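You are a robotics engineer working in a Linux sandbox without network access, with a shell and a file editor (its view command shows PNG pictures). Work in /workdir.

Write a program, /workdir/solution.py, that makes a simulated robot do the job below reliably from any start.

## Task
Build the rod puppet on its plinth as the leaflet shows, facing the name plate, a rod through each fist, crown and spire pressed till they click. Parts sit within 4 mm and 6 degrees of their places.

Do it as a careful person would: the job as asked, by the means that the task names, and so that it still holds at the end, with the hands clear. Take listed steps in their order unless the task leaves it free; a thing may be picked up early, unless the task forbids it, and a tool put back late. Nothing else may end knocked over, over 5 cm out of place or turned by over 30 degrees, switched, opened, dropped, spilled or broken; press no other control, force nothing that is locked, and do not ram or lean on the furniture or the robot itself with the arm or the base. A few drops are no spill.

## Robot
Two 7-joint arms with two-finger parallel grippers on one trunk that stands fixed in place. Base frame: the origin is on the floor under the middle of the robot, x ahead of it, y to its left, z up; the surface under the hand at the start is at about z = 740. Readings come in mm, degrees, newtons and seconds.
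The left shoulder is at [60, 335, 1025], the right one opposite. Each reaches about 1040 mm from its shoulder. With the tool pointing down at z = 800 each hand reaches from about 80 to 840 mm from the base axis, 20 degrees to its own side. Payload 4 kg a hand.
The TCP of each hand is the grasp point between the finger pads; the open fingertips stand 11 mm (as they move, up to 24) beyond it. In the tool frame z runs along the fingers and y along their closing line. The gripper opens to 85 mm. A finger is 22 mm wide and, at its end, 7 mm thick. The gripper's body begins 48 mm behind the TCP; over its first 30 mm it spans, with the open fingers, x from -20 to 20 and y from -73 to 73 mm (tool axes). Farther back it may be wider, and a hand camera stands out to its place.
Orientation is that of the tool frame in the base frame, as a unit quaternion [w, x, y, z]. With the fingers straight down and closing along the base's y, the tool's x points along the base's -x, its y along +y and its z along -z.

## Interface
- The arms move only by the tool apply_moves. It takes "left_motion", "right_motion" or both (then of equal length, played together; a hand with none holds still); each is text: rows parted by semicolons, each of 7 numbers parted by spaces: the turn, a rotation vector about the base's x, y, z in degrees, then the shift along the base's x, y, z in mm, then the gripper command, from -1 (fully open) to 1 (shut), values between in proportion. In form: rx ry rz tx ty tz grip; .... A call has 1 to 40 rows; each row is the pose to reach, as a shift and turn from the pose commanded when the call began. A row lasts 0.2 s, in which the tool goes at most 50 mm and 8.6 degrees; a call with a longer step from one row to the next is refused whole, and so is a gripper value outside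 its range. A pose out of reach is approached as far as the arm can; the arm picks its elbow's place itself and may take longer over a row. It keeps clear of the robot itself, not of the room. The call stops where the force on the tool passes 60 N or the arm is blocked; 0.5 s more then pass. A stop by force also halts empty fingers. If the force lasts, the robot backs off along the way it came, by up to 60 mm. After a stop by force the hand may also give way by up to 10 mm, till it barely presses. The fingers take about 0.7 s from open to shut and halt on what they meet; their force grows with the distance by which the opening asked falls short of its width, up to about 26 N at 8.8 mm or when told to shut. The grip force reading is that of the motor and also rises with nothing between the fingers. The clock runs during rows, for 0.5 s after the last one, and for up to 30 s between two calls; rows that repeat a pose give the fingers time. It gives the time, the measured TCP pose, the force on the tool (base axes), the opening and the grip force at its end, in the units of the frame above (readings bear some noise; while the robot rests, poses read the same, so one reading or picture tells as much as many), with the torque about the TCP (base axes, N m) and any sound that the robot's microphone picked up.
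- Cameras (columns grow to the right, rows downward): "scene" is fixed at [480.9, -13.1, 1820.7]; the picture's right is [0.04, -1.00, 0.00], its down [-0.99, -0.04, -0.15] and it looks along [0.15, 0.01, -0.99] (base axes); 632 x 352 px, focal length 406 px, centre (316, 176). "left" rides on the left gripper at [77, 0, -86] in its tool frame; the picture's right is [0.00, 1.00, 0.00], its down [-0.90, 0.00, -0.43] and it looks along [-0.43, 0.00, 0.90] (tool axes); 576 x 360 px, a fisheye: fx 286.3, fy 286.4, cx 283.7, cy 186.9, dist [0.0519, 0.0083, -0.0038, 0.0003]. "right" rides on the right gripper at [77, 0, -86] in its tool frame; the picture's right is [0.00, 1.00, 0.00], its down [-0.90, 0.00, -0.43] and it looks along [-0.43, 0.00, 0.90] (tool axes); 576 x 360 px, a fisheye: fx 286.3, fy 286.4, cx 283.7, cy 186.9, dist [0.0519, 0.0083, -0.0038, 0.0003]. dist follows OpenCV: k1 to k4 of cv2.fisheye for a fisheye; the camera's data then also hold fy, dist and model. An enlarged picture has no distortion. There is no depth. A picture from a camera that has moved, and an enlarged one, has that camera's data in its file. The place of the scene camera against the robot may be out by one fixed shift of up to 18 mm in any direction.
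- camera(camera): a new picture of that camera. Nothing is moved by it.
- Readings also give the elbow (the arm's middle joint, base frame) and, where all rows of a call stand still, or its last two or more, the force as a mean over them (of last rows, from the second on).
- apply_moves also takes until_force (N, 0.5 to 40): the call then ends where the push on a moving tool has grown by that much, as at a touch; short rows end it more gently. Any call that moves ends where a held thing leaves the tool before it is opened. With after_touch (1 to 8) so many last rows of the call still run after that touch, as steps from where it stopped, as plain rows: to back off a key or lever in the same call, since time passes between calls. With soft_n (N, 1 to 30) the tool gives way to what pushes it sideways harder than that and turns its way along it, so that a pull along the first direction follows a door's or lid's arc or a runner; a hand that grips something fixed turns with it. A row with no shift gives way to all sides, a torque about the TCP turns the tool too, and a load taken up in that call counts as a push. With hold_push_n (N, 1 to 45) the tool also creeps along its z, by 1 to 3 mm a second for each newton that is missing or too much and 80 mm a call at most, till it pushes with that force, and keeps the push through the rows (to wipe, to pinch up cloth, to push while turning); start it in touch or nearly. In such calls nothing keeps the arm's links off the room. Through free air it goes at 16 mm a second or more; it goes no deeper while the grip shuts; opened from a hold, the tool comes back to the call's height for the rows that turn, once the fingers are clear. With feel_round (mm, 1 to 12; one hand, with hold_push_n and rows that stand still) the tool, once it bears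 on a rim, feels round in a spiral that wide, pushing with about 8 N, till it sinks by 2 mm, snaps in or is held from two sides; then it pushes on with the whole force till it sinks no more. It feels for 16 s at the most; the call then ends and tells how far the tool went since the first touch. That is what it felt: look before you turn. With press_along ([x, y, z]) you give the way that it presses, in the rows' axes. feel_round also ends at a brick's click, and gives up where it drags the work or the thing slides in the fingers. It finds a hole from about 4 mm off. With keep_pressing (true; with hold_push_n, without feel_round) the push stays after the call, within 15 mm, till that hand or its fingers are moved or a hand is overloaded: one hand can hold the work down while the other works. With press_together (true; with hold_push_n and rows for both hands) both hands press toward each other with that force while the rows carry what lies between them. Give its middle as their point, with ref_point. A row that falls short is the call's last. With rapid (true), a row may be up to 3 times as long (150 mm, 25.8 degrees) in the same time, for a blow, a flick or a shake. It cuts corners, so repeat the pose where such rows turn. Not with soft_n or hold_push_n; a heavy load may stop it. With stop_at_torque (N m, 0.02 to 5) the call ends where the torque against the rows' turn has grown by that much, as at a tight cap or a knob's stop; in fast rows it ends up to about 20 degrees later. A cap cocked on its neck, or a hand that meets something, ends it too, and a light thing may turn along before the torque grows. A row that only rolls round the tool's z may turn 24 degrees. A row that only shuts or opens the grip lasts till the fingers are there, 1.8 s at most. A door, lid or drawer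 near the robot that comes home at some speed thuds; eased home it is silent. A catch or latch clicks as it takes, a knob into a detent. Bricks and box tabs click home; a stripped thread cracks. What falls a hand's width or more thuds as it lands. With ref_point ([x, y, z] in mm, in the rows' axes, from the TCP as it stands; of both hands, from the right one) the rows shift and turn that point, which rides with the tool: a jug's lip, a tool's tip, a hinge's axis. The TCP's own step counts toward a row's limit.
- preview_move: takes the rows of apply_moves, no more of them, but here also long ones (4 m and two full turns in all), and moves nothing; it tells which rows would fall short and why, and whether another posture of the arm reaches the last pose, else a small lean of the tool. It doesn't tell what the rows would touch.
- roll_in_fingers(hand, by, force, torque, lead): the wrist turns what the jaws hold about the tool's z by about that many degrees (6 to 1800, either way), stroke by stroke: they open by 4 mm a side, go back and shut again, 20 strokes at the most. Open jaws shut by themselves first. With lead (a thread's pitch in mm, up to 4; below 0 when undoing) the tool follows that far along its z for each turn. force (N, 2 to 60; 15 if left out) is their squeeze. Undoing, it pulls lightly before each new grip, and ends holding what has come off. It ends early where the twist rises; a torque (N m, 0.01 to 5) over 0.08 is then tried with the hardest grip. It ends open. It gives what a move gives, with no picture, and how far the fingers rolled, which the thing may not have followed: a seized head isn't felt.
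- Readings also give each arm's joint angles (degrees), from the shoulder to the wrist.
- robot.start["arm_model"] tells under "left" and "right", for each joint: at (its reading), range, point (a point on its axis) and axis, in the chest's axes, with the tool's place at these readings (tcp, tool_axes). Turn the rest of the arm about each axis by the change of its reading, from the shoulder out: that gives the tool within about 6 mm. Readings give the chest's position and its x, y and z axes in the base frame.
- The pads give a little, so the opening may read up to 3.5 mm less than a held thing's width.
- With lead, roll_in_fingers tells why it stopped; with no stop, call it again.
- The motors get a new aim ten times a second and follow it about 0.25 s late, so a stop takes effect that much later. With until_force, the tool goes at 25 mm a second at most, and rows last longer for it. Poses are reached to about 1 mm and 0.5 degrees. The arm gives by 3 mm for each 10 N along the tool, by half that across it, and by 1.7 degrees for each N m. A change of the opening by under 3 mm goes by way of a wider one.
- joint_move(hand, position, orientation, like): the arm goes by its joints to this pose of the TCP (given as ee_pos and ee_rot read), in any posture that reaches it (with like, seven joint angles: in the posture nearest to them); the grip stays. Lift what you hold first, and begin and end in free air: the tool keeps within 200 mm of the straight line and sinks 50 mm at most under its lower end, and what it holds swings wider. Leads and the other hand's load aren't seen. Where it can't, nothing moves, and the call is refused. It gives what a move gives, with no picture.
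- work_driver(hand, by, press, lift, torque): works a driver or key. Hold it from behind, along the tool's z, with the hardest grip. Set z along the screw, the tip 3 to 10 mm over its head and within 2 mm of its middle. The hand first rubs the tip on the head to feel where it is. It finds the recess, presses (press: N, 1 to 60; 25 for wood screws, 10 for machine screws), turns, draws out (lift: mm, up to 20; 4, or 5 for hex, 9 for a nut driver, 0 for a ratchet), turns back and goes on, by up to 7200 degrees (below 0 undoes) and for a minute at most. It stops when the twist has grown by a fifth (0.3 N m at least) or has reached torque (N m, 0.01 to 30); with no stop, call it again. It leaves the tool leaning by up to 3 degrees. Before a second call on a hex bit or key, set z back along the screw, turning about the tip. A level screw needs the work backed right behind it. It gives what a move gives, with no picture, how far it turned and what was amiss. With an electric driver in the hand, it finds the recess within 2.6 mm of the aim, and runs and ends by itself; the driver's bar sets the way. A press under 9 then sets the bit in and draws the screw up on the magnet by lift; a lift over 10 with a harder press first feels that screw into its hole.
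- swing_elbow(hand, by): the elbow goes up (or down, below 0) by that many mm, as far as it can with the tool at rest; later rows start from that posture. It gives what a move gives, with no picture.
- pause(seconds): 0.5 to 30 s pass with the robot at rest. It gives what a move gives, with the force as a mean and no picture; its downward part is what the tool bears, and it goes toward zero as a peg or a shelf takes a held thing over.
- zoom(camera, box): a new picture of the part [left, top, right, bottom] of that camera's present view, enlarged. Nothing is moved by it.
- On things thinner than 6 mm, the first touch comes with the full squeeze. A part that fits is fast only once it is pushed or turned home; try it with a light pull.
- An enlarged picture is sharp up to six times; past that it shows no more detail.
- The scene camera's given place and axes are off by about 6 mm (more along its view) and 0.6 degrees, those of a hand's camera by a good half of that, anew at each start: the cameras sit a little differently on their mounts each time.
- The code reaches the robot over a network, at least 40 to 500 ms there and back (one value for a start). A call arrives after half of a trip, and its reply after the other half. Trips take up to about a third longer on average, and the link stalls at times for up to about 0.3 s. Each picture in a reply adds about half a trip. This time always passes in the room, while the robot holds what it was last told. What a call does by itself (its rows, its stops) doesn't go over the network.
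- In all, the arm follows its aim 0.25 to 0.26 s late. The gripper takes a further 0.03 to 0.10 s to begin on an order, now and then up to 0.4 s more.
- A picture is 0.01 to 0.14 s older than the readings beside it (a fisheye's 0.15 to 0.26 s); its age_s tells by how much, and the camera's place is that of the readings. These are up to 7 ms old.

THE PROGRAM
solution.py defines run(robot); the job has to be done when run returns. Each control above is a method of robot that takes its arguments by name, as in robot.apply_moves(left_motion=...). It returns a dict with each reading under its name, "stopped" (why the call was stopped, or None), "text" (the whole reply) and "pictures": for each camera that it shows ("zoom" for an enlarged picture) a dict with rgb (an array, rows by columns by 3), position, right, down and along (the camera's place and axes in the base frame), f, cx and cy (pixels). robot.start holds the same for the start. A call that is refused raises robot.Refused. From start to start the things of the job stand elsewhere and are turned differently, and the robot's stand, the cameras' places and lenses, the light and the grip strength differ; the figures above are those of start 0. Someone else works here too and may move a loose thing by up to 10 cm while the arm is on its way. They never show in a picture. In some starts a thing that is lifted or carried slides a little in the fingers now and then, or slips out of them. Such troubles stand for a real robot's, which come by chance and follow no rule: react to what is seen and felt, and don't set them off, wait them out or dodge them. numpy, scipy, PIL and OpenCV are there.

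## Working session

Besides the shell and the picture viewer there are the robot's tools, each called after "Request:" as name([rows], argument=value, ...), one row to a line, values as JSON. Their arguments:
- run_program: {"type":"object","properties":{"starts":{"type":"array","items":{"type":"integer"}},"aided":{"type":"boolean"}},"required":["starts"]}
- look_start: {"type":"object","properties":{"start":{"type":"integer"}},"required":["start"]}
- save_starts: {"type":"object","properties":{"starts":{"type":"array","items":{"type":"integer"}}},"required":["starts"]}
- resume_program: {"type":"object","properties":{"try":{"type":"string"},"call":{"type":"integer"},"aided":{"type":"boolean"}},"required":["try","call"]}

Start 0 reads:
time_s: 0.0
left_ee_pos: [517.4, 165.8, 1011.2]
left_ee_rot: [0.0, 0.0, 1.0, 0.0]
left_force: [0.0, -0.3, -0.5]
left_wrist_torque: [0.02, 0.01, 0.03]
left_width: 85.0
left_grip_force: 0.0
left_joint angles: [-5.1, 31.7, -42.1, 78.5, 21.1, 77.8, 142.9]
left_elbow: [276.0, 358.6, 1386.0]
right_ee_pos: [467.7, -276.9, 1043.5]
right_ee_rot: [0.001, 0.001, 1.0, 0.0]
right_force: [0.1, -0.1, 0.1]
right_wrist_torque: [0.0, -0.02, -0.02]
right_width: 85.6
right_grip_force: 0.0
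right_joint angles: [-39.7, 36.0, -81.5, 88.3, 35.6, 86.3, 137.6]
right_elbow: [240.8, -494.9, 1368.8]
chest position: [-0.1, 0.0, 1024.8]
chest axes: [[1.0, 0.0, 0.0], [0.0, 1.0, 0.0], [0.0, 0.0, 1.0]]
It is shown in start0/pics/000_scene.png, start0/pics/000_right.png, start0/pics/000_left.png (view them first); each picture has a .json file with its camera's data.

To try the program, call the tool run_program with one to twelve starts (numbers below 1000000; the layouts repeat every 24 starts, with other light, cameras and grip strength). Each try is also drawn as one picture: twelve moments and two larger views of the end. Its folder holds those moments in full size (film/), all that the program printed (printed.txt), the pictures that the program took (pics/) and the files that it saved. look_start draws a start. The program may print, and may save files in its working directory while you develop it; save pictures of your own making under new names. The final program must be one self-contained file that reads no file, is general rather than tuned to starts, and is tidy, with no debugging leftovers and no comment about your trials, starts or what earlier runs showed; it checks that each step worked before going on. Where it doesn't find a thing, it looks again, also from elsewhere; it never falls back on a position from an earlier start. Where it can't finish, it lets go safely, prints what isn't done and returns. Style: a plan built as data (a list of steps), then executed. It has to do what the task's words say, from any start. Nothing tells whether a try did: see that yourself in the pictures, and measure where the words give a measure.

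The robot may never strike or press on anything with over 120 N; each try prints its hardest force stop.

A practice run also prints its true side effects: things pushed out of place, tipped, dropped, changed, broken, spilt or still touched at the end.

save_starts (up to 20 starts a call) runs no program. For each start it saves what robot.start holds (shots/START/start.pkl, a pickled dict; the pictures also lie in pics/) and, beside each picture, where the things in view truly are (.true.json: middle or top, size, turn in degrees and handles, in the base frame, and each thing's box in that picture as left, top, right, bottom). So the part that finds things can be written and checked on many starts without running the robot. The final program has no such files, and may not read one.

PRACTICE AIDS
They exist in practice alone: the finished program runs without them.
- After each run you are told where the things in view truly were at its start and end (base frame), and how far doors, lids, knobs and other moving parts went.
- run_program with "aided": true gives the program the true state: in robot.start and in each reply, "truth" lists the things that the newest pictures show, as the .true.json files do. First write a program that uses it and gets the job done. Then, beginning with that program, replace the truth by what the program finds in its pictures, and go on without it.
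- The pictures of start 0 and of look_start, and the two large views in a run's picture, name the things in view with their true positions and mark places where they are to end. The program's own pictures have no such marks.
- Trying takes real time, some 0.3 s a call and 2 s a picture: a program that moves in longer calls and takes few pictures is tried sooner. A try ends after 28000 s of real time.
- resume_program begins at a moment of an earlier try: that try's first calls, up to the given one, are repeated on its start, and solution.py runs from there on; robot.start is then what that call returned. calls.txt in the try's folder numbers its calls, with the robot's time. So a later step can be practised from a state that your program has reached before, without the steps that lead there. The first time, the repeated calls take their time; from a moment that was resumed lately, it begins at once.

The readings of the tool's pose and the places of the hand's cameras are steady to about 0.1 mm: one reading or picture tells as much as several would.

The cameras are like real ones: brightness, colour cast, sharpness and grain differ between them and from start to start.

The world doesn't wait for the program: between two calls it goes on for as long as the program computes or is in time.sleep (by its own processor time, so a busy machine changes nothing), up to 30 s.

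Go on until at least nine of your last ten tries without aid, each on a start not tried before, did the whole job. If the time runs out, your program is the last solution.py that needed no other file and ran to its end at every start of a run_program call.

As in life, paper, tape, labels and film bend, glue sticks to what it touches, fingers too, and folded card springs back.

```bash
cd /workdir; ls -laR . | head -50; cat start0/pics/*.json; nproc; free -g; python3 -V
```

```text
.:
total 16
drwxr-xr-x  4 agent agent 4096 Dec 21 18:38 .
drwxr-xr-x 22 root  root  4096 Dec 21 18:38 ..
drwxr-xr-x  2 agent agent 4096 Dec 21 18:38 pics
drwxr-xr-x  3 agent agent 4096 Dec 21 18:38 start0

./pics:
total 8
drwxr-xr-x 2 agent agent 4096 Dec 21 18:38 .
drwxr-xr-x 4 agent agent 4096 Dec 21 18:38 ..

./start0:
total 12
drwxr-xr-x 3 agent agent 4096 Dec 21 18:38 .
drwxr-xr-x 4 agent agent 4096 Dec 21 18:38 ..
drwxr-xr-x 2 agent agent 4096 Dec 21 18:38 pics

./start0/pics:
total 936
drwxr-xr-x 2 agent agent   4096 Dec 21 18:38 .
drwxr-xr-x 3 agent agent   4096 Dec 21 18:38 ..
-rw-r--r-- 1 agent agent    268 Jan  1  1970 000_left.json
-rw-r--r-- 1 agent agent 295027 Jan  1  1970 000_left.png
-rw-r--r-- 1 agent agent    270 Jan  1  1970 000_right.json
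-rw-r--r-- 1 agent agent 288756 Jan  1  1970 000_right.png
-rw-r--r-- 1 agent agent    194 Jan  1  1970 000_scene.json
-rw-r--r-- 1 agent agent 346871 Jan  1  1970 000_scene.png
{"position": [440.9, 164.2, 1097.7], "right": [0.0005, 1.0, 0.0011], "down": [0.9027, -0.001, 0.4302], "along": [0.4302, 0.0008, -0.9027], "f": 286.3, "cx": 283.7, "cy": 186.9, "fy": 286.4, "dist": [0.0519, 0.0083, -0.0038, 0.0003], "model": "fisheye", "age_s": 0.162}{"position": [390.9, -276.6, 1131.3], "right": [0.0011, 1.0, 0.0019], "down": [0.9023, -0.0019, 0.4311], "along": [0.4311, 0.0012, -0.9023], "f": 286.3, "cx": 283.7, "cy": 186.9, "fy": 286.4, "dist": [0.0519, 0.0083, -0.0038, 0.0003], "model": "fisheye", "age_s": 0.232}{"position": [480.9, -13.1, 1820.7], "right": [0.0395, -0.9992, 0.0], "down": [-0.9878, -0.039, -0.1508], "along": [0.1507, 0.006, -0.9886], "f": 406.4, "cx": 316.0, "cy": 176.0, "age_s": 0.026}2
               total        used        free      shared  buff/cache   available
Mem:               3           0           3           0           0           3
Swap:              0           0           0
Python 3.13.15
```

View /workdir/start0/pics/000_scene.png

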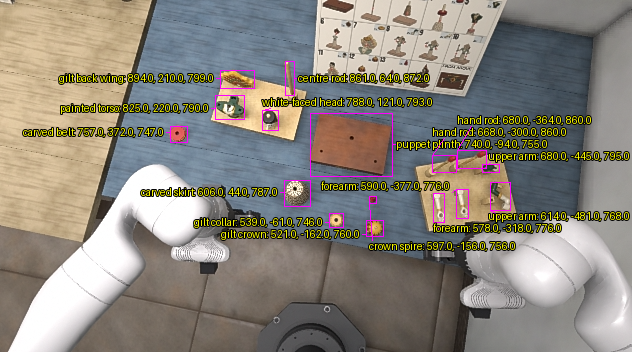

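View /workdir/start0/pics/000_right.png

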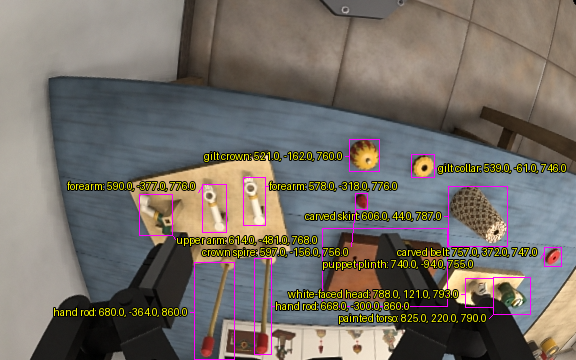

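View /workdir/start0/pics/000_left.png

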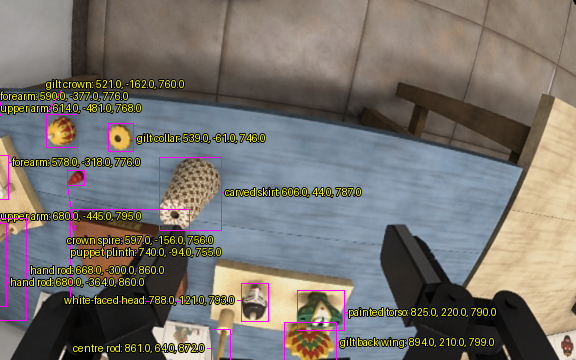

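Request:
save_starts(starts=[0,1,2,3,4,5,6,7,8,9,10,11,12,13,14,15,16,17,18,19])

```text
shots/0: start.pkl, pics/000_scene.true.json, pics/000_right.true.json, pics/000_left.true.json
shots/1: start.pkl, pics/000_scene.true.json, pics/000_right.true.json, pics/000_left.true.json
shots/2: start.pkl, pics/000_scene.true.json, pics/000_right.true.json, pics/000_left.true.json
shots/3: start.pkl, pics/000_scene.true.json, pics/000_right.true.json, pics/000_left.true.json
shots/4: start.pkl, pics/000_scene.true.json, pics/000_right.true.json, pics/000_left.true.json
shots/5: start.pkl, pics/000_scene.true.json, pics/000_right.true.json, pics/000_left.true.json
shots/6: start.pkl, pics/000_scene.true.json, pics/000_right.true.json, pics/000_left.true.json
shots/7: start.pkl, pics/000_scene.true.json, pics/000_right.true.json, pics/000_left.true.json
shots/8: start.pkl, pics/000_scene.true.json, pics/000_right.true.json, pics/000_left.true.json
shots/9: start.pkl, pics/000_scene.true.json, pics/000_right.true.json, pics/000_left.true.json
shots/10: start.pkl, pics/000_scene.true.json, pics/000_right.true.json, pics/000_left.true.json
shots/11: start.pkl, pics/000_scene.true.json, pics/000_right.true.json, pics/000_left.true.json
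shots/12: start.pkl, pics/000_scene.true.json, pics/000_right.true.json, pics/000_left.true.json
shots/13: start.pkl, pics/000_scene.true.json, pics/000_right.true.json, pics/000_left.true.json
shots/14: start.pkl, pics/000_scene.true.json, pics/000_right.true.json, pics/000_left.true.json
shots/15: start.pkl, pics/000_scene.true.json, pics/000_right.true.json, pics/000_left.true.json
shots/16: start.pkl, pics/000_scene.true.json, pics/000_right.true.json, pics/000_left.true.json
shots/17: start.pkl, pics/000_scene.true.json, pics/000_right.true.json, pics/000_left.true.json
shots/18: start.pkl, pics/000_scene.true.json, pics/000_right.true.json, pics/000_left.true.json
shots/19: start.pkl, pics/000_scene.true.json, pics/000_right.true.json, pics/000_left.true.json
```

Request:
look_start(start=1)

```text
time_s: 0.0
left_ee_pos: [496.7, 220.1, 1012.2]
left_ee_rot: [0.0, 0.0, 1.0, 0.0]
left_force: [0.4, 0.0, 0.0]
left_wrist_torque: [0.01, -0.01, -0.01]
left_width: 85.1
left_grip_force: 0.1
left_joint angles: [-13.8, 26.9, -42.9, 85.6, 18.6, 74.8, 149.2]
left_elbow: [237.8, 380.3, 1403.8]
right_ee_pos: [465.3, -281.3, 1060.1]
right_ee_rot: [0.001, 0.0, 1.0, 0.0]
right_force: [0.0, 0.2, 0.4]
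right_wrist_torque: [0.02, 0.01, 0.02]
right_width: 85.3
right_grip_force: 0.0
right_joint angles: [-40.4, 33.1, -79.6, 86.4, 32.5, 87.3, 141.0]
right_elbow: [225.2, -483.7, 1382.6]
chest position: [-0.2, -0.1, 1024.7]
chest axes: [[1.0, 0.0, 0.0], [0.0, 1.0, 0.0], [0.0, 0.0, 1.0]]
pictures: runs/002_start1/pics/000_scene.png, runs/002_start1/pics/000_right.png, runs/002_start1/pics/000_left.png
```

```bash
cd /workdir; cat shots/0/pics/000_scene.true.json; echo; python3 -c "
import pickle
d=pickle.load(open('shots/0/start.pkl','rb'))
for k,v in d.items():
    if k=='pictures':
        for c,p in v.items(): print(c,{a:(b if a!='rgb' else b.shape) for a,b in p.items()})
    else: print(k,v)
"; pip list 2>/dev/null
```

```text
{"time_s": 0.0, "things": [{"name": "puppet plinth", "centre": [740.0, -94.0, 755.0], "size": [196.0, 132.0, 30.0], "yaw": -99.0, "tilt": 0, "foot_top_z": [740.0, 770.0], "box": [310, 113, 392, 176]}, {"name": "centre rod", "centre": [861.0, 64.0, 872.0], "size": [10.0, 10.0, 224.0], "yaw": -102.0, "tilt": 0, "foot_top_z": [760.0, 984.0], "box": [285, 61, 294, 95]}, {"name": "carved skirt", "centre": [606.0, 44.0, 787.0], "size": [68.0, 68.0, 95.0], "yaw": 106.0, "tilt": 0, "foot_top_z": [740.0, 835.0], "box": [284, 180, 310, 206]}, {"name": "carved belt", "centre": [757.0, 372.0, 747.0], "size": [42.0, 42.0, 14.0], "yaw": 163.0, "tilt": 0, "foot_top_z": [740.0, 754.0], "box": [170, 126, 187, 142]}, {"name": "painted torso", "centre": [825.0, 220.0, 790.0], "size": [76.0, 52.0, 60.0], "yaw": -102.0, "tilt": 0, "foot_top_z": [760.0, 820.0], "box": [215, 95, 244, 119]}, {"name": "gilt back wing", "centre": [894.0, 210.0, 799.0], "size": [90.0, 8.0, 106.0], "yaw": -102.0, "tilt": 0, "foot_top_z": [746.0, 852.0], "box": [220, 70, 254, 88]}, {"name": "gilt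 collar", "centre": [539.0, -61.0, 746.0], "size": [34.0, 34.0, 11.0], "yaw": -123.0, "tilt": 0, "foot_top_z": [740.0, 751.0], "box": [329, 213, 343, 227]}, {"name": "white-faced head", "centre": [788.0, 121.0, 793.0], "size": [39.0, 50.0, 66.0], "yaw": -102.0, "tilt": 0, "foot_top_z": [760.0, 826.0], "box": [262, 110, 278, 130]}, {"name": "upper arm", "centre": [680.0, -445.0, 795.0], "size": [60.0, 17.0, 57.0], "yaw": -79.0, "tilt": 3, "foot_top_z": [765.0, 825.0], "box": [482, 164, 499, 172]}, {"name": "forearm", "centre": [578.0, -318.0, 776.0], "size": [18.0, 74.0, 27.0], "yaw": -79.0, "tilt": 3, "foot_top_z": [761.0, 792.0], "box": [433, 193, 444, 222]}, {"name": "hand rod", "centre": [668.0, -300.0, 860.0], "size": [13.0, 13.0, 201.0], "yaw": -79.0, "tilt": 0, "foot_top_z": [760.0, 961.0], "box": [432, 155, 456, 172]}, {"name": "upper arm", "centre": [614.0, -481.0, 768.0], "size": [60.0, 17.0, 57.0], "yaw": 160.0, "tilt": 90, "foot_top_z": [759.0, 777.0], "box": [490, 182, 510, 210]}, {"name": "forearm", "centre": [590.0, -377.0, 776.0], "size": [18.0, 74.0, 27.0], "yaw": -78.0, "tilt": 3, "foot_top_z": [761.0, 792.0], "box": [456, 189, 468, 218]}, {"name": "hand rod", "centre": [680.0, -364.0, 860.0], "size": [13.0, 13.0, 201.0], "yaw": -79.0, "tilt": 0, "foot_top_z": [760.0, 961.0], "box": [457, 150, 486, 168]}, {"name": "gilt crown", "centre": [521.0, -162.0, 760.0], "size": [42.0, 42.0, 39.0], "yaw": 137.0, "tilt": 0, "foot_top_z": [740.0, 779.0], "box": [366, 220, 383, 236]}, {"name": "crown spire", "centre": [597.0, -156.0, 756.0], "size": [18.0, 18.0, 32.0], "yaw": 161.0, "tilt": 0, "foot_top_z": [740.0, 772.0], "box": [369, 196, 376, 203]}]}
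stopped None
text time_s: 0.0
left_ee_pos: [517.4, 165.8, 1011.2]
left_ee_rot: [0.0, 0.0, 1.0, 0.0]
left_force: [0.0, -0.3, -0.5]
left_wrist_torque: [0.02, 0.01, 0.03]
left_width: 85.0
left_grip_force: 0.0
left_joint angles: [-5.1, 31.7, -42.1, 78.5, 21.1, 77.8, 142.9]
left_elbow: [276.0, 358.6, 1386.0]
right_ee_pos: [467.7, -276.9, 1043.5]
right_ee_rot: [0.001, 0.001, 1.0, 0.0]
right_force: [0.1, -0.1, 0.1]
right_wrist_torque: [0.0, -0.02, -0.02]
right_width: 85.6
right_grip_force: 0.0
right_joint angles: [-39.7, 36.0, -81.5, 88.3, 35.6, 86.3, 137.6]
right_elbow: [240.8, -494.9, 1368.8]
chest position: [-0.1, 0.0, 1024.8]
chest axes: [[1.0, 0.0, 0.0], [0.0, 1.0, 0.0], [0.0, 0.0, 1.0]]
time_s 0.0
left_ee_pos [517.4, 165.8, 1011.2]
left_ee_rot [0.0, 0.0, 1.0, 0.0]
left_force [0.0, -0.3, -0.5]
left_wrist_torque [0.02, 0.01, 0.03]
left_width 85.0
left_grip_force 0.0
left_joint angles [-5.1, 31.7, -42.1, 78.5, 21.1, 77.8, 142.9]
left_elbow [276.0, 358.6, 1386.0]
right_ee_pos [467.7, -276.9, 1043.5]
right_ee_rot [0.001, 0.001, 1.0, 0.0]
right_force [0.1, -0.1, 0.1]
right_wrist_torque [0.0, -0.02, -0.02]
right_width 85.6
right_grip_force 0.0
right_joint angles [-39.7, 36.0, -81.5, 88.3, 35.6, 86.3, 137.6]
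right_elbow [240.8, -494.9, 1368.8]
chest position [-0.1, 0.0, 1024.8]
chest axes [[1.0, 0.0, 0.0], [0.0, 1.0, 0.0], [0.0, 0.0, 1.0]]
scene {'position': array([ 480.9,  -13.1, 1820.7]), 'right': array([ 0.0395, -0.9992,  0.    ]), 'down': array([-0.9878, -0.039 , -0.1508]), 'along': array([ 0.1507,  0.006 , -0.9886]), 'f': 406.4, 'cx': 316.0, 'cy': 176.0, 'age_s': 0.026, 'rgb': (352, 632, 3)}
right {'position': array([ 390.9, -276.6, 1131.3]), 'right': array([0.0011, 1.    , 0.0019]), 'down': array([ 0.9023, -0.0019,  0.4311]), 'along': array([ 0.4311,  0.0012, -0.9023]), 'f': 286.3, 'cx': 283.7, 'cy': 186.9, 'fy': 286.4, 'dist': array([ 0.0519,  0.0083, -0.0038,  0.0003]), 'model': 'fisheye', 'age_s': 0.232, 'rgb': (360, 576, 3)}
left {'position': array([ 440.9,  164.2, 1097.7]), 'right': array([5.0e-04, 1.0e+00, 1.1e-03]), 'down': array([ 0.9027, -0.001 ,  0.4302]), 'along': array([ 4.302e-01,  8.000e-04, -9.027e-01]), 'f': 286.3, 'cx': 283.7, 'cy': 186.9, 'fy': 286.4, 'dist': array([ 0.0519,  0.0083, -0.0038,  0.0003]), 'model': 'fisheye', 'age_s': 0.162, 'rgb': (360, 576, 3)}
arm_model {'left': {'at': [-5.14, 31.67, -42.1, 78.48, 21.11, 77.76, 142.91], 'range': [[-175.0, 175.0], [-126.0, 126.0], [-175.0, 175.0], [2.0, 145.0], [-175.0, 175.0], [-117.0, 117.0], [-175.0, 175.0]], 'point': [[60.0, 330.0, -128.4], [59.5, 335.4, 0.0], [169.0, 351.6, 179.1], [275.8, 356.5, 360.4], [435.0, 228.6, 318.5], [517.5, 166.0, 296.0], [517.4, 165.8, 128.6]], 'axis': [[0.0, 0.0, -1.0], [-0.0896, 0.996, 0.0], [0.5229, 0.0471, 0.8511], [0.5018, 0.7901, -0.352], [0.7796, -0.5894, -0.2118], [0.6031, 0.7977, 0.0], [0.0002, -0.0001, -1.0]], 'slides': [False, False, False, False, False, False, False], 'tcp': [517.5, 165.8, -13.5], 'tool_axes': [[-1.0, 0.0001, -0.0002], [0.0001, 1.0, -0.0001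], [0.0002, -0.0001, -1.0]]}, 'right': {'at': [-39.67, 35.96, -81.46, 88.25, 35.6, 86.34, 137.56], 'range': [[-175.0, 175.0], [-126.0, 126.0], [-175.0, 175.0], [2.0, 145.0], [-175.0, 175.0], [-117.0, 117.0], [-175.0, 175.0]], 'point': [[60.0, -330.0, -128.4], [56.6, -334.1, 0.0], [147.6, -417.9, 170.3], [239.4, -492.8, 344.3], [389.7, -348.6, 335.0], [467.7, -277.2, 328.3], [467.8, -276.9, 160.9]], 'axis': [[0.0, 0.0, 1.0], [0.6384, 0.7697, 0.0], [-0.452, 0.3749, -0.8094], [-0.5214, 0.6252, 0.5807], [-0.7372, -0.6728, 0.0625], [-0.6741, 0.7387, -0.0003], [-0.0012, -0.0007, 1.0]], 'slides': [False, False, False, False, False, False, False], 'tcp': [467.9, -276.8, 18.8], 'tool_axes': [[-1.0, 0.0009, -0.0012], [0.0009, 1.0, 0.0007], [0.0012, 0.0007, -1.0]]}}
```

Request:
save_starts(starts=[20,21,22,23])

```text
shots/20: start.pkl, pics/000_scene.true.json, pics/000_right.true.json, pics/000_left.true.json
shots/21: start.pkl, pics/000_scene.true.json, pics/000_right.true.json, pics/000_left.true.json
shots/22: start.pkl, pics/000_scene.true.json, pics/000_right.true.json, pics/000_left.true.json
shots/23: start.pkl, pics/000_scene.true.json, pics/000_right.true.json, pics/000_left.true.json
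```

View /workdir/runs/002_start1/pics/000_scene.png

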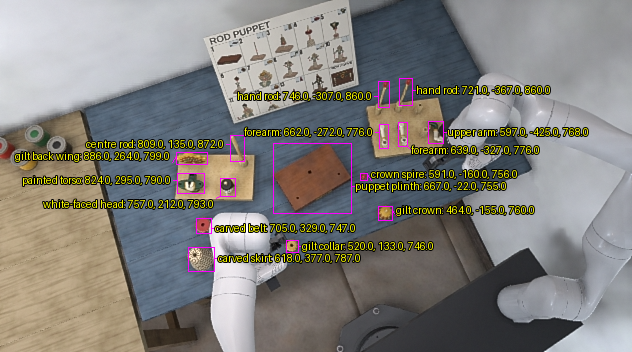

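```bash
cd /workdir; mkdir -p dev; cat > dev/mont.py <<'E'
import pickle,numpy as np,json
from PIL import Image,ImageDraw
for g in range(4):
    W=Image.new('RGB',(632*2,352*3))
    for i in range(6):
        s=g*6+i
        d=pickle.load(open(f'shots/{s}/start.pkl','rb'))
        im=Image.fromarray(d['pictures']['scene']['rgb']); ImageDraw.Draw(im).text((5,5),str(s),fill='red')
        W.paste(im,((i%2)*632,(i//2)*352))
    W.save(f'dev/m{g}.png')
for s in range(24):
    T={}
    for c in ['scene','left','right']:
        for t in json.load(open(f'shots/{s}/pics/000_{c}.true.json'))['things']:
            T[(t['name'],tuple(t['centre']))]=t
    d=pickle.load(open(f'shots/{s}/start.pkl','rb'))
    print(s,len(T),np.round(d['pictures']['scene']['position']),d['pictures']['scene']['rgb'].shape,round(d['pictures']['scene']['f']),'; '.join(f"{k[0].split()[-1]} {int(k[1][0])},{int(k[1][1])},{int(k[1][2])} y{int(t['yaw'])}"+(f" t{t['tilt']}" if t['tilt']>4 else '') for k,t in sorted(T.items())))
E
python3 dev/mont.py
```

```text
0 16 [ 481.  -13. 1821.] (352, 632, 3) 406 belt 757,372,747 y163; skirt 606,44,787 y106; rod 861,64,872 y-102; spire 597,-156,756 y161; forearm 578,-318,776 y-79; forearm 590,-377,776 y-78; wing 894,210,799 y-102; collar 539,-61,746 y-123; crown 521,-162,760 y137; rod 668,-300,860 y-79; rod 680,-364,860 y-79; torso 825,220,790 y-102; plinth 740,-94,755 y-99; arm 614,-481,768 y160 t90; arm 680,-445,795 y-79; head 788,121,793 y-102
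1 16 [ 296.  189. 2163.] (352, 632, 3) 484 belt 705,329,747 y-147; skirt 618,377,787 y175; rod 809,135,872 y-121; spire 591,-160,756 y-94; forearm 639,-327,776 y-113; forearm 662,-272,776 y-113; wing 886,264,799 y-121; collar 520,133,746 y43; crown 464,-155,760 y19; rod 721,-367,860 y-113; rod 746,-307,860 y-113; torso 824,295,790 y-121; plinth 667,-22,755 y-89; arm 589,-469,760 y144 t126; arm 597,-425,768 y-139 t90; head 757,212,793 y-121
2 16 [ 502.   72. 1763.] (352, 632, 3) 400 belt 629,78,747 y94; skirt 549,151,787 y-64; rod 864,149,872 y-98; spire 481,-245,756 y-55; forearm 629,-290,776 y-97; forearm 636,-231,776 y-97; wing 884,298,799 y-98; collar 679,393,746 y24; crown 551,-154,760 y132; rod 719,-307,860 y-97; rod 727,-242,860 y-97; torso 814,302,790 y-98; plinth 712,-63,755 y-108; arm 612,-373,795 y-97; arm 691,-384,795 y-97; head 786,200,793 y-98
3 16 [ 397. -292. 1776.] (352, 632, 3) 361 belt 592,284,747 y-115; skirt 568,133,787 y25; rod 830,120,872 y-106; spire 542,-458,756 y-62; forearm 665,-332,776 y-91; forearm 666,-272,776 y-91; wing 870,265,799 y-106; collar 524,208,746 y48; crown 478,-7,760 y-38; rod 756,-339,860 y-91; rod 757,-274,860 y-91; torso 802,278,790 y-106; plinth 694,-38,755 y-75; arm 649,-424,792 y-126 t8; arm 730,-460,766 y45 t83; head 760,181,793 y-106
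4 16 [ 506.    4. 1786.] (352, 632, 3) 326 belt 558,170,747 y142; skirt 534,62,787 y-155; rod 831,107,872 y-96; spire 478,-168,756 y-175; forearm 676,-315,776 y-101; forearm 687,-256,776 y-101; wing 847,256,799 y-96; collar 665,366,746 y-168; crown 586,-167,760 y-150; rod 764,-338,860 y-101; rod 777,-274,860 y-101; torso 778,259,790 y-96; plinth 650,-17,755 y-138; arm 618,-390,768 y81 t81; arm 733,-413,795 y-101; head 752,156,793 y-96
5 16 [ 509.  224. 1784.] (352, 632, 3) 411 belt 663,141,747 y129; skirt 524,12,787 y140; rod 870,156,872 y-70; spire 564,-215,756 y147; forearm 660,-305,776 y-117; forearm 688,-251,776 y-117; wing 819,297,799 y-70; collar 545,281,746 y39; crown 464,-177,760 y-110; rod 739,-351,860 y-118; rod 769,-293,860 y-118; torso 755,268,790 y-70; plinth 702,-53,755 y-99; arm 616,-377,795 y-117; arm 691,-486,748 y-129 t90; head 778,164,793 y-70
6 16 [ 492.  178. 1804.] (352, 632, 3) 330 belt 518,185,747 y131; skirt 541,67,787 y-9; rod 870,165,872 y-74; spire 464,-224,756 y-153; forearm 633,-333,776 y-98; forearm 641,-274,776 y-98; wing 828,309,799 y-74; collar 580,265,746 y139; crown 495,-186,760 y133; rod 723,-351,860 y-98; rod 732,-286,860 y-98; torso 763,285,790 y-74; plinth 702,-56,755 y-94; arm 632,-417,768 y139 t90; arm 695,-427,795 y-98; head 778,180,793 y-74
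7 16 [ 511.  392. 1805.] (352, 632, 3) 332 belt 545,289,747 y169; skirt 537,94,787 y115; rod 758,164,872 y-106; spire 470,-213,756 y60; forearm 671,-346,776 y-108; forearm 690,-289,776 y-109; wing 800,308,799 y-106; collar 596,344,746 y21; crown 590,-192,760 y-82; rod 756,-380,860 y-109; rod 777,-318,860 y-109; torso 732,322,790 y-106; plinth 691,-47,755 y-94; arm 607,-472,766 y158 t75; arm 715,-450,795 y-109; head 688,225,793 y-106
8 16 [ 459. -172. 1800.] (352, 632, 3) 400 belt 652,403,747 y148; skirt 570,100,787 y-107; rod 813,137,872 y-97; spire 481,-333,756 y87; forearm 631,-333,776 y-122; forearm 664,-282,776 y-122; wing 831,286,799 y-97; collar 618,306,746 y91; crown 504,-153,760 y-76; rod 706,-386,860 y-122; rod 741,-331,860 y-122; torso 762,289,790 y-97; plinth 702,-53,755 y-99; arm 581,-401,795 y-122; arm 649,-444,795 y-122; head 735,186,793 y-97
9 16 [ 390.   75. 1730.] (352, 632, 3) 354 belt 514,-41,747 y-121; skirt 608,113,787 y-87; rod 819,116,872 y-103; spire 547,-341,756 y126; forearm 721,-342,776 y-111; forearm 743,-286,776 y-111; wing 853,262,799 y-103; collar 578,297,746 y46; crown 483,-125,760 y54; rod 805,-379,860 y-111; rod 828,-319,860 y-111; torso 785,273,790 y-103; plinth 710,-63,755 y-100; arm 685,-419,795 y-111; arm 760,-448,795 y-111; head 746,175,793 y-103
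10 16 [ 462.  958. 1742.] (352, 632, 3) 458 belt 572,52,747 y-55; skirt 652,461,787 y-61; rod 772,149,872 y-103; spire 529,-225,756 y-168; forearm 651,-338,776 y-99; forearm 660,-279,776 y-99; wing 806,295,799 y-103; collar 642,96,746 y-135; crown 483,-35,760 y-65; rod 740,-357,860 y-99; rod 750,-293,860 y-99; torso 737,306,790 y-103; plinth 705,-67,755 y-85; arm 632,-421,795 y-99; arm 713,-470,768 y-15 t90; head 699,207,793 y-103
11 16 [ 546.  189. 1767.] (352, 632, 3) 338 belt 555,68,747 y-159; skirt 534,-234,787 y-180; rod 803,99,872 y-103; spire 480,-363,756 y-48; forearm 615,-344,776 y-73; forearm 632,-402,776 y-73; wing 837,245,799 y-103; collar 624,324,746 y18; crown 526,-18,760 y142; rod 702,-317,860 y-73; rod 721,-379,860 y-73; torso 769,256,790 y-103; plinth 687,-115,755 y-96; arm 652,-484,795 y-73; arm 728,-460,795 y-73; head 731,157,793 y-103
12 16 [ 427. -113. 1797.] (352, 632, 3) 408 belt 586,194,747 y139; skirt 553,64,787 y147; rod 798,58,872 y-99; spire 474,-119,756 y-86; forearm 587,-304,776 y-75; forearm 603,-362,776 y-75; wing 823,206,799 y-99; collar 977,182,746 y155; crown 521,-64,760 y88; rod 675,-280,860 y-75; rod 692,-343,860 y-75; torso 753,212,790 y-99; plinth 702,-124,755 y-99; arm 558,-451,760 y106 t125; arm 697,-424,795 y-75; head 722,111,793 y-99
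13 16 [ 433.  377. 2102.] (352, 632, 3) 456 belt 641,331,747 y29; skirt 596,35,787 y46; rod 782,136,872 y-124; spire 444,-285,756 y-45; forearm 646,-288,776 y-96; forearm 652,-228,776 y-96; wing 866,261,799 y-124; collar 587,147,746 y-7; crown 500,-134,760 y48; rod 737,-302,860 y-96; rod 743,-237,860 y-96; torso 805,295,790 y-124; plinth 714,-76,755 y-118; arm 574,-339,760 y89 t122; arm 712,-380,795 y-96; head 735,216,793 y-124
14 16 [ 525.  129. 1790.] (352, 632, 3) 417 belt 542,33,747 y-34; skirt 597,222,787 y124; rod 789,65,872 y-115; spire 472,-144,756 y150; forearm 556,-333,776 y-70; forearm 577,-389,776 y-70; wing 852,201,799 y-115; collar 868,3,746 y51; crown 483,-239,760 y-95; rod 642,-302,860 y-70; rod 664,-363,860 y-70; torso 787,226,790 y-115; plinth 687,-113,755 y-93; arm 603,-507,768 y173 t90; arm 690,-459,768 y-169 t90; head 730,136,793 y-115
15 16 [ 349.  202. 1748.] (352, 632, 3) 348 belt 584,197,747 y-100; skirt 542,78,787 y55; rod 817,23,872 y-100; spire 488,-224,756 y17; forearm 649,-375,776 y-98; forearm 657,-315,776 y-98; wing 844,171,799 y-100; collar 733,310,746 y130; crown 532,-278,760 y-77; rod 738,-393,860 y-98; rod 747,-328,860 y-98; torso 775,178,790 y-100; plinth 568,-139,755 y-48; arm 589,-487,767 y23 t86; arm 682,-478,768 y-21 t90; head 742,77,793 y-100
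16 16 [ 480.  262. 1822.] (352, 632, 3) 315 belt 585,239,747 y-111; skirt 577,63,787 y-84; rod 803,50,872 y-105; spire 471,-256,756 y163; forearm 619,-410,776 y-106; forearm 636,-352,776 y-106; wing 842,195,799 y-105; collar 677,256,746 y115; crown 517,-10,760 y149; rod 705,-440,860 y-106; rod 724,-377,860 y-106; torso 774,208,790 y-105; plinth 702,-124,755 y-99; arm 591,-490,795 y-106; arm 666,-513,768 y-51 t90; head 732,111,793 y-105
17 16 [ 475. -164. 1772.] (352, 632, 3) 397 belt 607,101,747 y103; skirt 537,52,787 y-137; rod 818,166,872 y-74; spire 539,-160,756 y-123; forearm 633,-369,766 y-146 t15; forearm 658,-311,776 y-90; wing 777,311,799 y-74; collar 581,178,746 y136; crown 484,-283,760 y75; rod 750,-375,860 y-90; rod 750,-310,860 y-90; torso 712,286,790 y-74; plinth 665,-60,755 y64; arm 725,-407,768 y-31 t90; arm 730,-469,768 y148 t90; head 727,181,793 y-74
18 16 [ 329.  -44. 2122.] (352, 632, 3) 484 belt 628,101,747 y-138; skirt 504,-122,787 y-75; rod 746,160,872 y-113; spire 498,-384,756 y-155; forearm 676,-293,776 y-114; forearm 700,-238,776 y-114; wing 805,298,799 y-113; collar 647,401,746 y2; crown 514,-251,760 y84; rod 758,-334,860 y-114; rod 784,-274,860 y-114; torso 739,320,790 y-113; plinth 695,-54,755 y-111; arm 619,-383,768 y125 t90; arm 710,-400,795 y-114; head 684,229,793 y-113
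19 16 [ 497. -225. 1706.] (352, 632, 3) 377 belt 541,40,747 y7; skirt 633,137,787 y9; rod 845,162,872 y-91; spire 494,-226,756 y-171; forearm 629,-268,776 y-102; forearm 641,-209,776 y-102; wing 847,312,799 y-91; collar 563,250,746 y111; crown 521,-113,760 y-65; rod 717,-291,860 y-102; rod 730,-227,860 y-102; torso 778,308,790 y-91; plinth 702,-53,755 y-99; arm 594,-335,768 y-132 t90; arm 685,-370,768 y-78 t90; head 761,204,793 y-91
20 16 [ 112. 1169. 1856.] (352, 632, 3) 484 belt 549,9,747 y-168; skirt 580,104,787 y-146; rod 887,165,872 y-73; spire 513,-148,756 y43; forearm 656,-330,776 y-91; forearm 657,-270,776 y-91; wing 844,309,799 y-73; collar 525,160,746 y-60; crown 475,-212,760 y148; rod 747,-336,860 y-91; rod 748,-271,860 y-91; torso 779,284,790 y-73; plinth 709,-65,755 y-98; arm 565,-433,748 y-36 t90; arm 729,-416,795 y-91; head 795,179,793 y-73
21 16 [ 503.  311. 1810.] (352, 632, 3) 310 belt 589,287,747 y-135; skirt 583,145,787 y-149; rod 857,151,872 y-69; spire 487,-188,756 y14; forearm 663,-327,776 y-119; forearm 693,-274,776 y-119; wing 803,291,799 y-69; collar 691,387,746 y179; crown 505,-28,760 y116; rod 740,-375,860 y-119; rod 772,-319,860 y-119; torso 740,261,790 y-69; plinth 702,-53,755 y-99; arm 617,-398,795 y-119; arm 641,-454,767 y-5 t87; head 765,158,793 y-69
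22 16 [ 458.  131. 1767.] (352, 632, 3) 432 belt 603,172,747 y-143; skirt 547,83,787 y-90; rod 771,48,872 y-120; spire 557,-250,756 y140; forearm 638,-370,776 y-125; forearm 673,-321,776 y-125; wing 846,178,799 y-120; collar 658,241,746 y-61; crown 489,-321,760 y176; rod 710,-426,860 y-125; rod 747,-373,860 y-125; torso 784,208,790 y-120; plinth 702,-124,755 y-99; arm 585,-436,795 y-125; arm 708,-487,760 y-134 t48; head 718,125,793 y-120
23 16 [ 476.  -31. 1795.] (352, 632, 3) 401 belt 622,337,747 y-72; skirt 688,388,787 y127; rod 845,115,872 y-77; spire 469,-191,756 y-80; forearm 624,-307,776 y-99; forearm 634,-247,776 y-99; wing 811,261,799 y-77; collar 527,101,746 y28; crown 485,-86,760 y146; rod 714,-326,860 y-99; rod 724,-262,860 y-99; torso 745,240,790 y-77; plinth 702,-53,755 y-99; arm 605,-389,795 y-99; arm 684,-402,795 y-99; head 754,135,793 y-77
```

View /workdir/dev/m0.png

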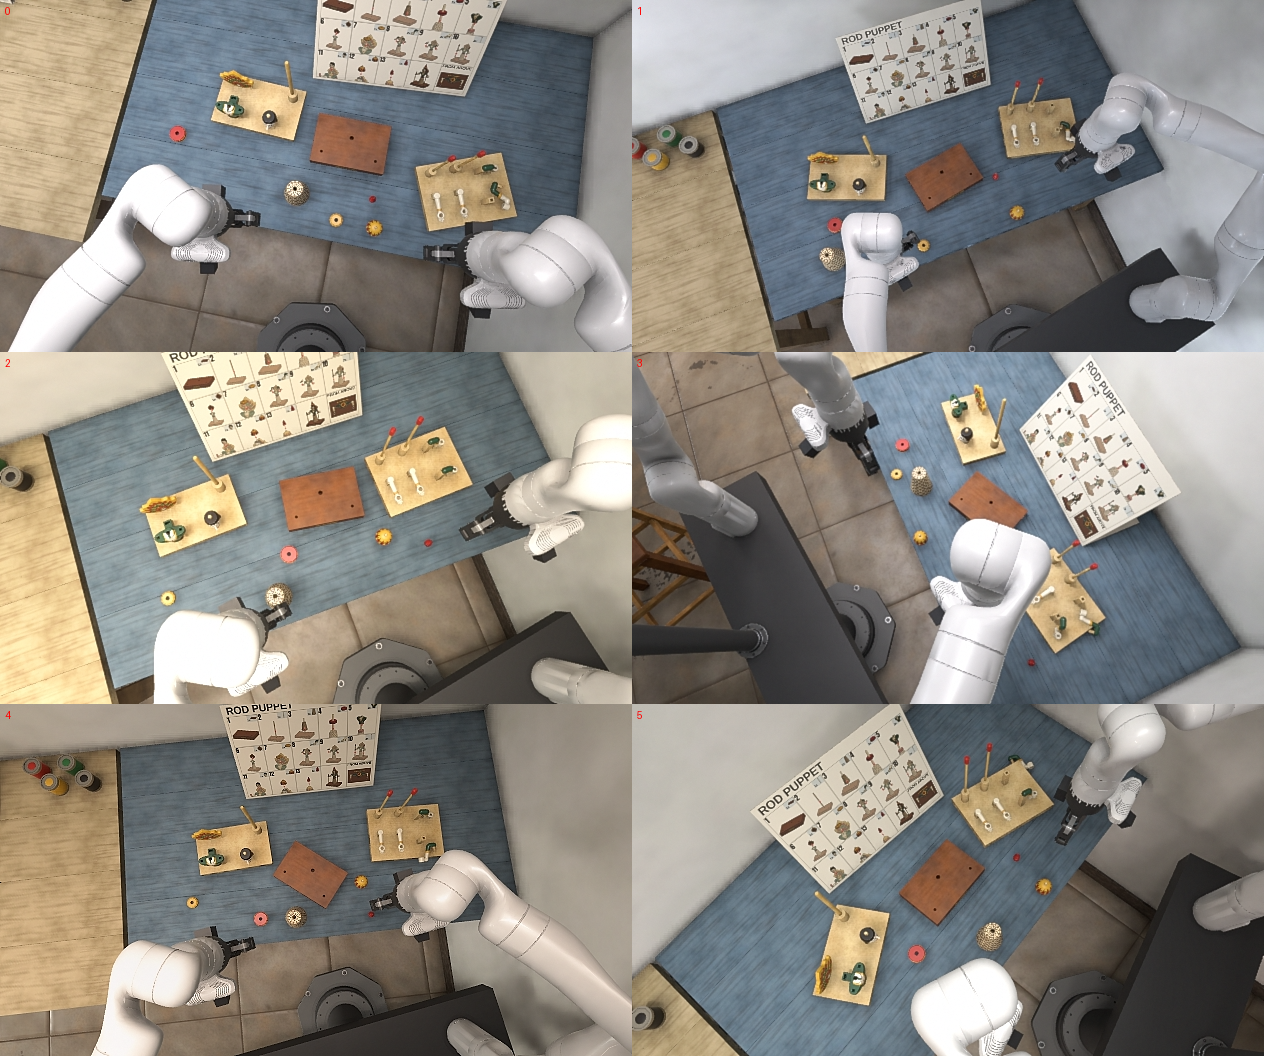

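View /workdir/dev/m1.png

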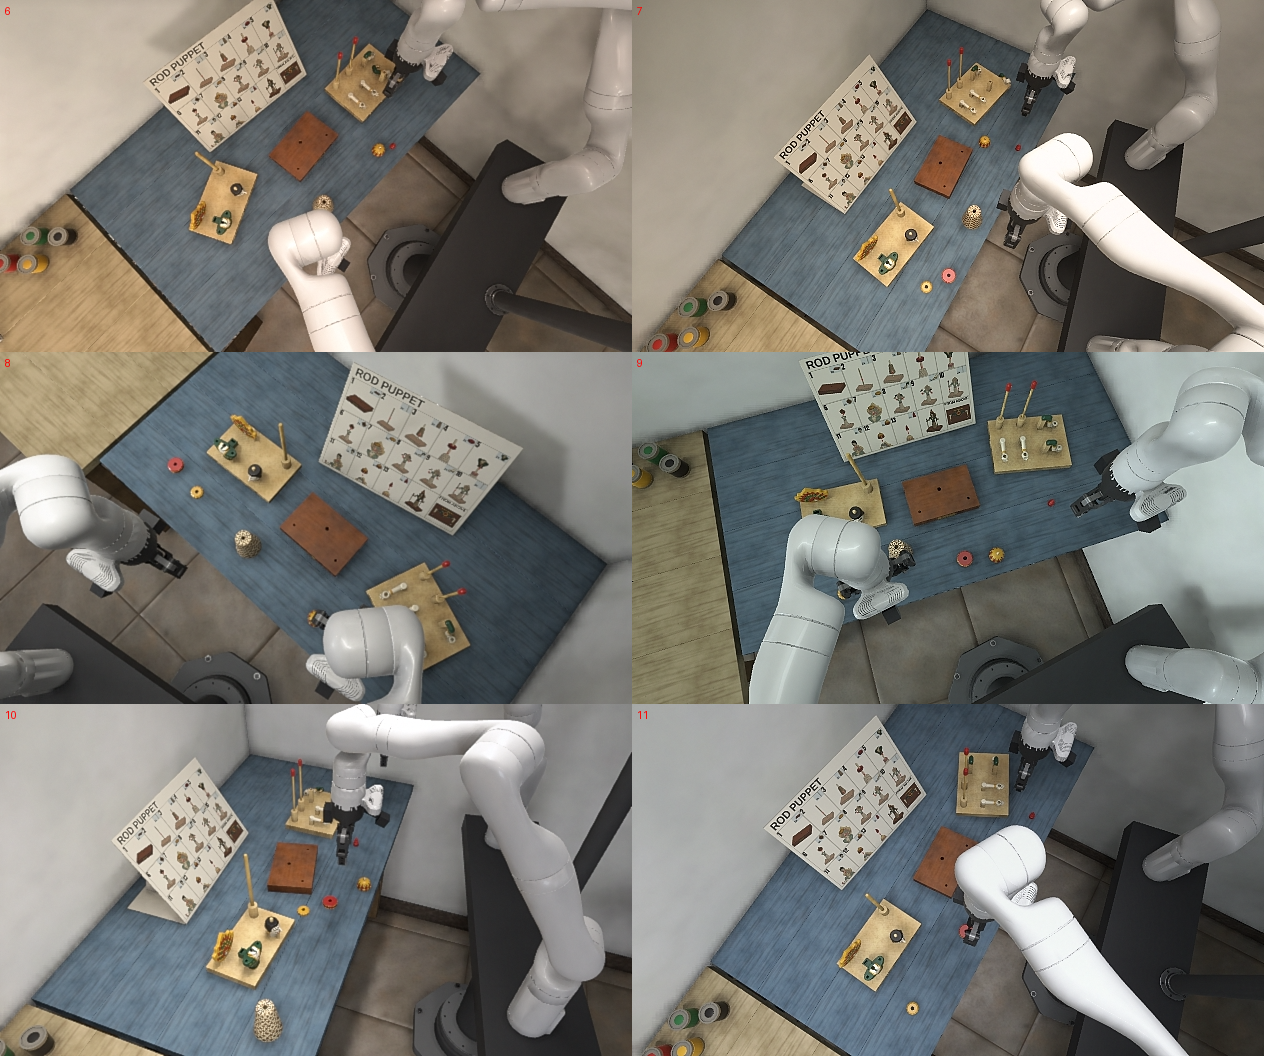

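```bash
cd /workdir; cat > dev/base.py <<'E'
import numpy as np, math, pickle, json
from scipy.spatial.transform import Rotation as Rot
from PIL import Image
def qR(q): return Rot.from_quat([q[1],q[2],q[3],q[0]]).as_matrix()
def Rq(R):
    x,y,z,w=Rot.from_matrix(R).as_quat(); return [w,x,y,z]
def Rz(a): return Rot.from_euler('z',a,degrees=True).as_matrix()
def Ry(a): return Rot.from_euler('y',a,degrees=True).as_matrix()
def Rx(a): return Rot.from_euler('x',a,degrees=True).as_matrix()
DOWN=np.diag([-1.,1,-1])
class Arm:
    def __init__(s,robot,side):
        s.r=robot;s.side=side;s.g=-1;s.p=np.array(robot.start[side+'_ee_pos'],float);s.R=qR(robot.start[side+'_ee_rot']);s.last=robot.start
    def go(s,p=None,R=None,g=None,step=45,**k):
        p=s.p if p is None else np.array(p,float);R=s.R if R is None else R
        if g is not None:s.g=g
        while True:
            rv=Rot.from_matrix(R@s.R.T).as_rotvec(degrees=True);d=p-s.p
            n=max(1,int(math.ceil(max(np.linalg.norm(rv)/8,np.linalg.norm(d)/step))))
            m=min(n,40)
            rows=';'.join(' '.join('%.3f'%v for v in [*(rv*i/n),*(d*i/n),s.g]) for i in range(1,m+1))
            r=s.r.apply_moves(**{s.side+'_motion':rows},**k);s.last=r
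            s.p=s.p+d*m/n;s.R=Rot.from_rotvec(rv*m/n,degrees=True).as_matrix()@s.R
            if r['stopped']:
                print('stopped',r['text']);s.p=np.array(r[s.side+'_ee_pos']);s.R=qR(r[s.side+'_ee_rot']);return r
            if m==n:return r
CAMP=np.array([77,0,-86.]);CAMA=np.array([-0.43,0,0.903])
def look_pose(target,dist,az,el):
    # camera looks at target; az: heading of view direction, el: angle below horizontal
    a=np.array([math.cos(math.radians(el))*math.cos(math.radians(az)),math.cos(math.radians(el))*math.sin(math.radians(az)),-math.sin(math.radians(el))])
    R=Rz(az)@Ry(-(90-el-25.46))@DOWN
    c=np.array(target)-a*dist
    return c-R@CAMP,R
E
cat dev/base.py > solution.py; cat >> solution.py <<'E'
def run(robot):
    L=Arm(robot,'left');R=Arm(robot,'right')
    print(robot.start.keys())
    p,Rm=look_pose([1000,-140,870],330,-9,35)
    R.go([500,-300,1150]);r=R.go(p,Rm);print(r['text']);print(r.keys(), r['pictures'].keys())
    r=robot.camera(camera='right');print(r['text'])
    r=robot.zoom(camera='right',box=[100,0,480,240]);print(r['text']);print({k:(v if k!='rgb' else v.shape) for k,v in r['pictures']['zoom'].items()})
    r=robot.zoom(camera='scene',box=[310,0,510,100]);print({k:(v if k!='rgb' else v.shape) for k,v in r['pictures']['zoom'].items()})
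E
```

```text
(no output)
```

Request:
run_program(starts=[0], aided=true)

```text
start 0: the program ran to its end; ended at 5 s after 5 calls; force stops 0; side effects: none; picture: runs/004_start0/film.png
truly, at the start (base frame, mm): puppet plinth middle [740.0, -94.0, 755.0], turned -99.0 degrees; centre rod middle [861.0, 64.0, 872.0], turned -102.0 degrees; carved skirt middle [606.0, 44.0, 787.0], turned 106.0 degrees; carved belt middle [757.0, 372.0, 747.0], turned 163.0 degrees; painted torso middle [825.0, 220.0, 790.0], turned -102.0 degrees; gilt back wing middle [894.0, 210.0, 799.0], turned -102.0 degrees; gilt collar middle [539.0, -61.0, 746.0], turned -123.0 degrees; white-faced head middle [788.0, 121.0, 793.0], turned -102.0 degrees; upper arm middle [680.0, -445.0, 795.0], turned -79.0 degrees; forearm middle [578.0, -318.0, 776.0], turned -79.0 degrees; hand rod middle [668.0, -300.0, 860.0], turned -79.0 degrees; upper arm middle [614.0, -481.0, 768.0], turned 160.0 degrees; forearm middle [590.0, -377.0, 776.0], turned -78.0 degrees; hand rod middle [680.0, -364.0, 860.0], turned -79.0 degrees; gilt crown middle [521.0, -162.0, 760.0], turned 137.0 degrees; crown spire middle [597.0, -156.0, 756.0], turned 161.0 degrees
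truly, at the end (base frame, mm): puppet plinth middle [740.0, -94.0, 755.0], turned -99.0 degrees; centre rod middle [861.0, 64.0, 872.0], turned -102.0 degrees; carved skirt middle [606.0, 44.0, 787.0], turned 106.0 degrees; carved belt middle [757.0, 372.0, 747.0], turned 163.0 degrees; painted torso middle [825.0, 220.0, 790.0], turned -102.0 degrees; gilt back wing middle [894.0, 210.0, 799.0], turned -102.0 degrees; gilt collar middle [539.0, -61.0, 746.0], turned -123.0 degrees; white-faced head middle [788.0, 121.0, 793.0], turned -102.0 degrees; upper arm middle [680.0, -445.0, 795.0], turned -79.0 degrees; forearm middle [578.0, -318.0, 776.0], turned -79.0 degrees; hand rod middle [668.0, -300.0, 860.0], turned -79.0 degrees; upper arm middle [614.0, -481.0, 768.0], turned 160.0 degrees; forearm middle [590.0, -377.0, 776.0], turned -78.0 degrees; hand rod middle [680.0, -364.0, 860.0], turned -79.0 degrees; gilt crown middle [521.0, -162.0, 760.0], turned 137.0 degrees; crown spire middle [597.0, -156.0, 756.0], turned 161.0 degrees
dict_keys(['stopped', 'text', 'time_s', 'left_ee_pos', 'left_ee_rot', 'left_force', 'left_wrist_torque', 'left_width', 'left_grip_force', 'left_joint angles', 'left_elbow', 'right_ee_pos', 'right_ee_rot', 'right_force', 'right_wrist_torque', 'right_width', 'right_grip_force', 'right_joint angles', 'right_elbow', 'chest position', 'chest axes', 'truth', 'pictures', 'arm_model'])
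time_s: 4.5
left_ee_pos: [517.4, 166.0, 1011.2]
left_ee_rot: [0.0, 0.0, 1.0, 0.0]
left_force: [0.5, 0.0, 0.3]
left_wrist_torque: [0.02, 0.02, 0.0]
left_width: 85.0
left_grip_force: 0.1
left_joint angles: [-5.2, 31.7, -42.1, 78.5, 21.1, 77.8, 142.9]
left_elbow: [279.5, 355.1, 1383.9]
right_ee_pos: [842.2, -116.3, 1022.7]
right_ee_rot: [0.254, 0.074, 0.964, -0.02]
right_force: [-0.3, -0.2, -0.5]
right_wrist_torque: [0.01, -0.01, 0.01]
right_width: 85.6
right_grip_force: 0.1
right_joint angles: [14.7, 64.7, -52.8, 16.9, 65.7, 80.8, 143.5]
right_elbow: [427.6, -238.9, 1210.8]
right joints allow a turn about the tool's z of: [320.0, -30.0]
chest position: [-0.1, 0.0, 1024.8]
chest axes: [[1.0, 0.0001, 0.0], [-0.0001, 1.0, 0.0], [0.0, 0.0, 1.0]]
dict_keys(['stopped', 'text', 'time_s', 'left_ee_pos', 'left_ee_rot', 'left_force', 'left_wrist_torque', 'left_width', 'left_grip_force', 'left_joint angles', 'left_elbow', 'right_ee_pos', 'right_ee_rot', 'right_force', 'right_wrist_torque', 'right_width', 'right_grip_force', 'right_joint angles', 'right_elbow', "right joints allow a turn about the tool's z of", 'chest position', 'chest axes', 'truth', 'pictures']) dict_keys([])
taken
1.14 times; it has an f, cx and cy of its own
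{'position': array([ 733.7,  -99.3, 1062.6]), 'right': array([ 1.527e-01,  9.882e-01, -1.000e-04]), 'down': array([ 0.5678, -0.0877,  0.8185]), 'along': array([ 0.8088, -0.1251, -0.5745]), 'f': 326.4, 'cx': 275.0, 'cy': 395.7, 'age_s': 0.231, 'rgb': (576, 576, 3)}
{'position': array([ 480.9,  -13.1, 1820.7]), 'right': array([ 0.0395, -0.9992,  0.    ]), 'down': array([-0.9878, -0.039 , -0.1508]), 'along': array([ 0.1507,  0.006 , -0.9886]), 'f': 1284.4, 'cx': 19.0, 'cy': 556.2, 'age_s': 0.024, 'rgb': (352, 632, 3)}
```

```bash
cd /workdir; ls -R runs/004_start0 | head -40; cat runs/004_start0/calls.txt
```

```text
runs/004_start0:
calls.txt
film
film.png
pics
printed.txt
solution.py

runs/004_start0/film:
00_0s.png
01_0s.png
02_0s.png
03_5s.png
04_5s.png
05_5s.png
06_5s.png
07_5s.png
08_5s.png
09_5s.png
10_5s.png
11_5s.png

runs/004_start0/pics:
000_left.json
000_left.png
000_right.json
000_right.png
000_scene.json
000_scene.png
003_right.json
003_right.png
004_zoom.json
004_zoom.png
005_zoom.json
005_zoom.png
1 1.3 s apply_moves
2 4.5 s apply_moves
3 4.7 s camera
4 4.9 s zoom
5 5.2 s zoom
```

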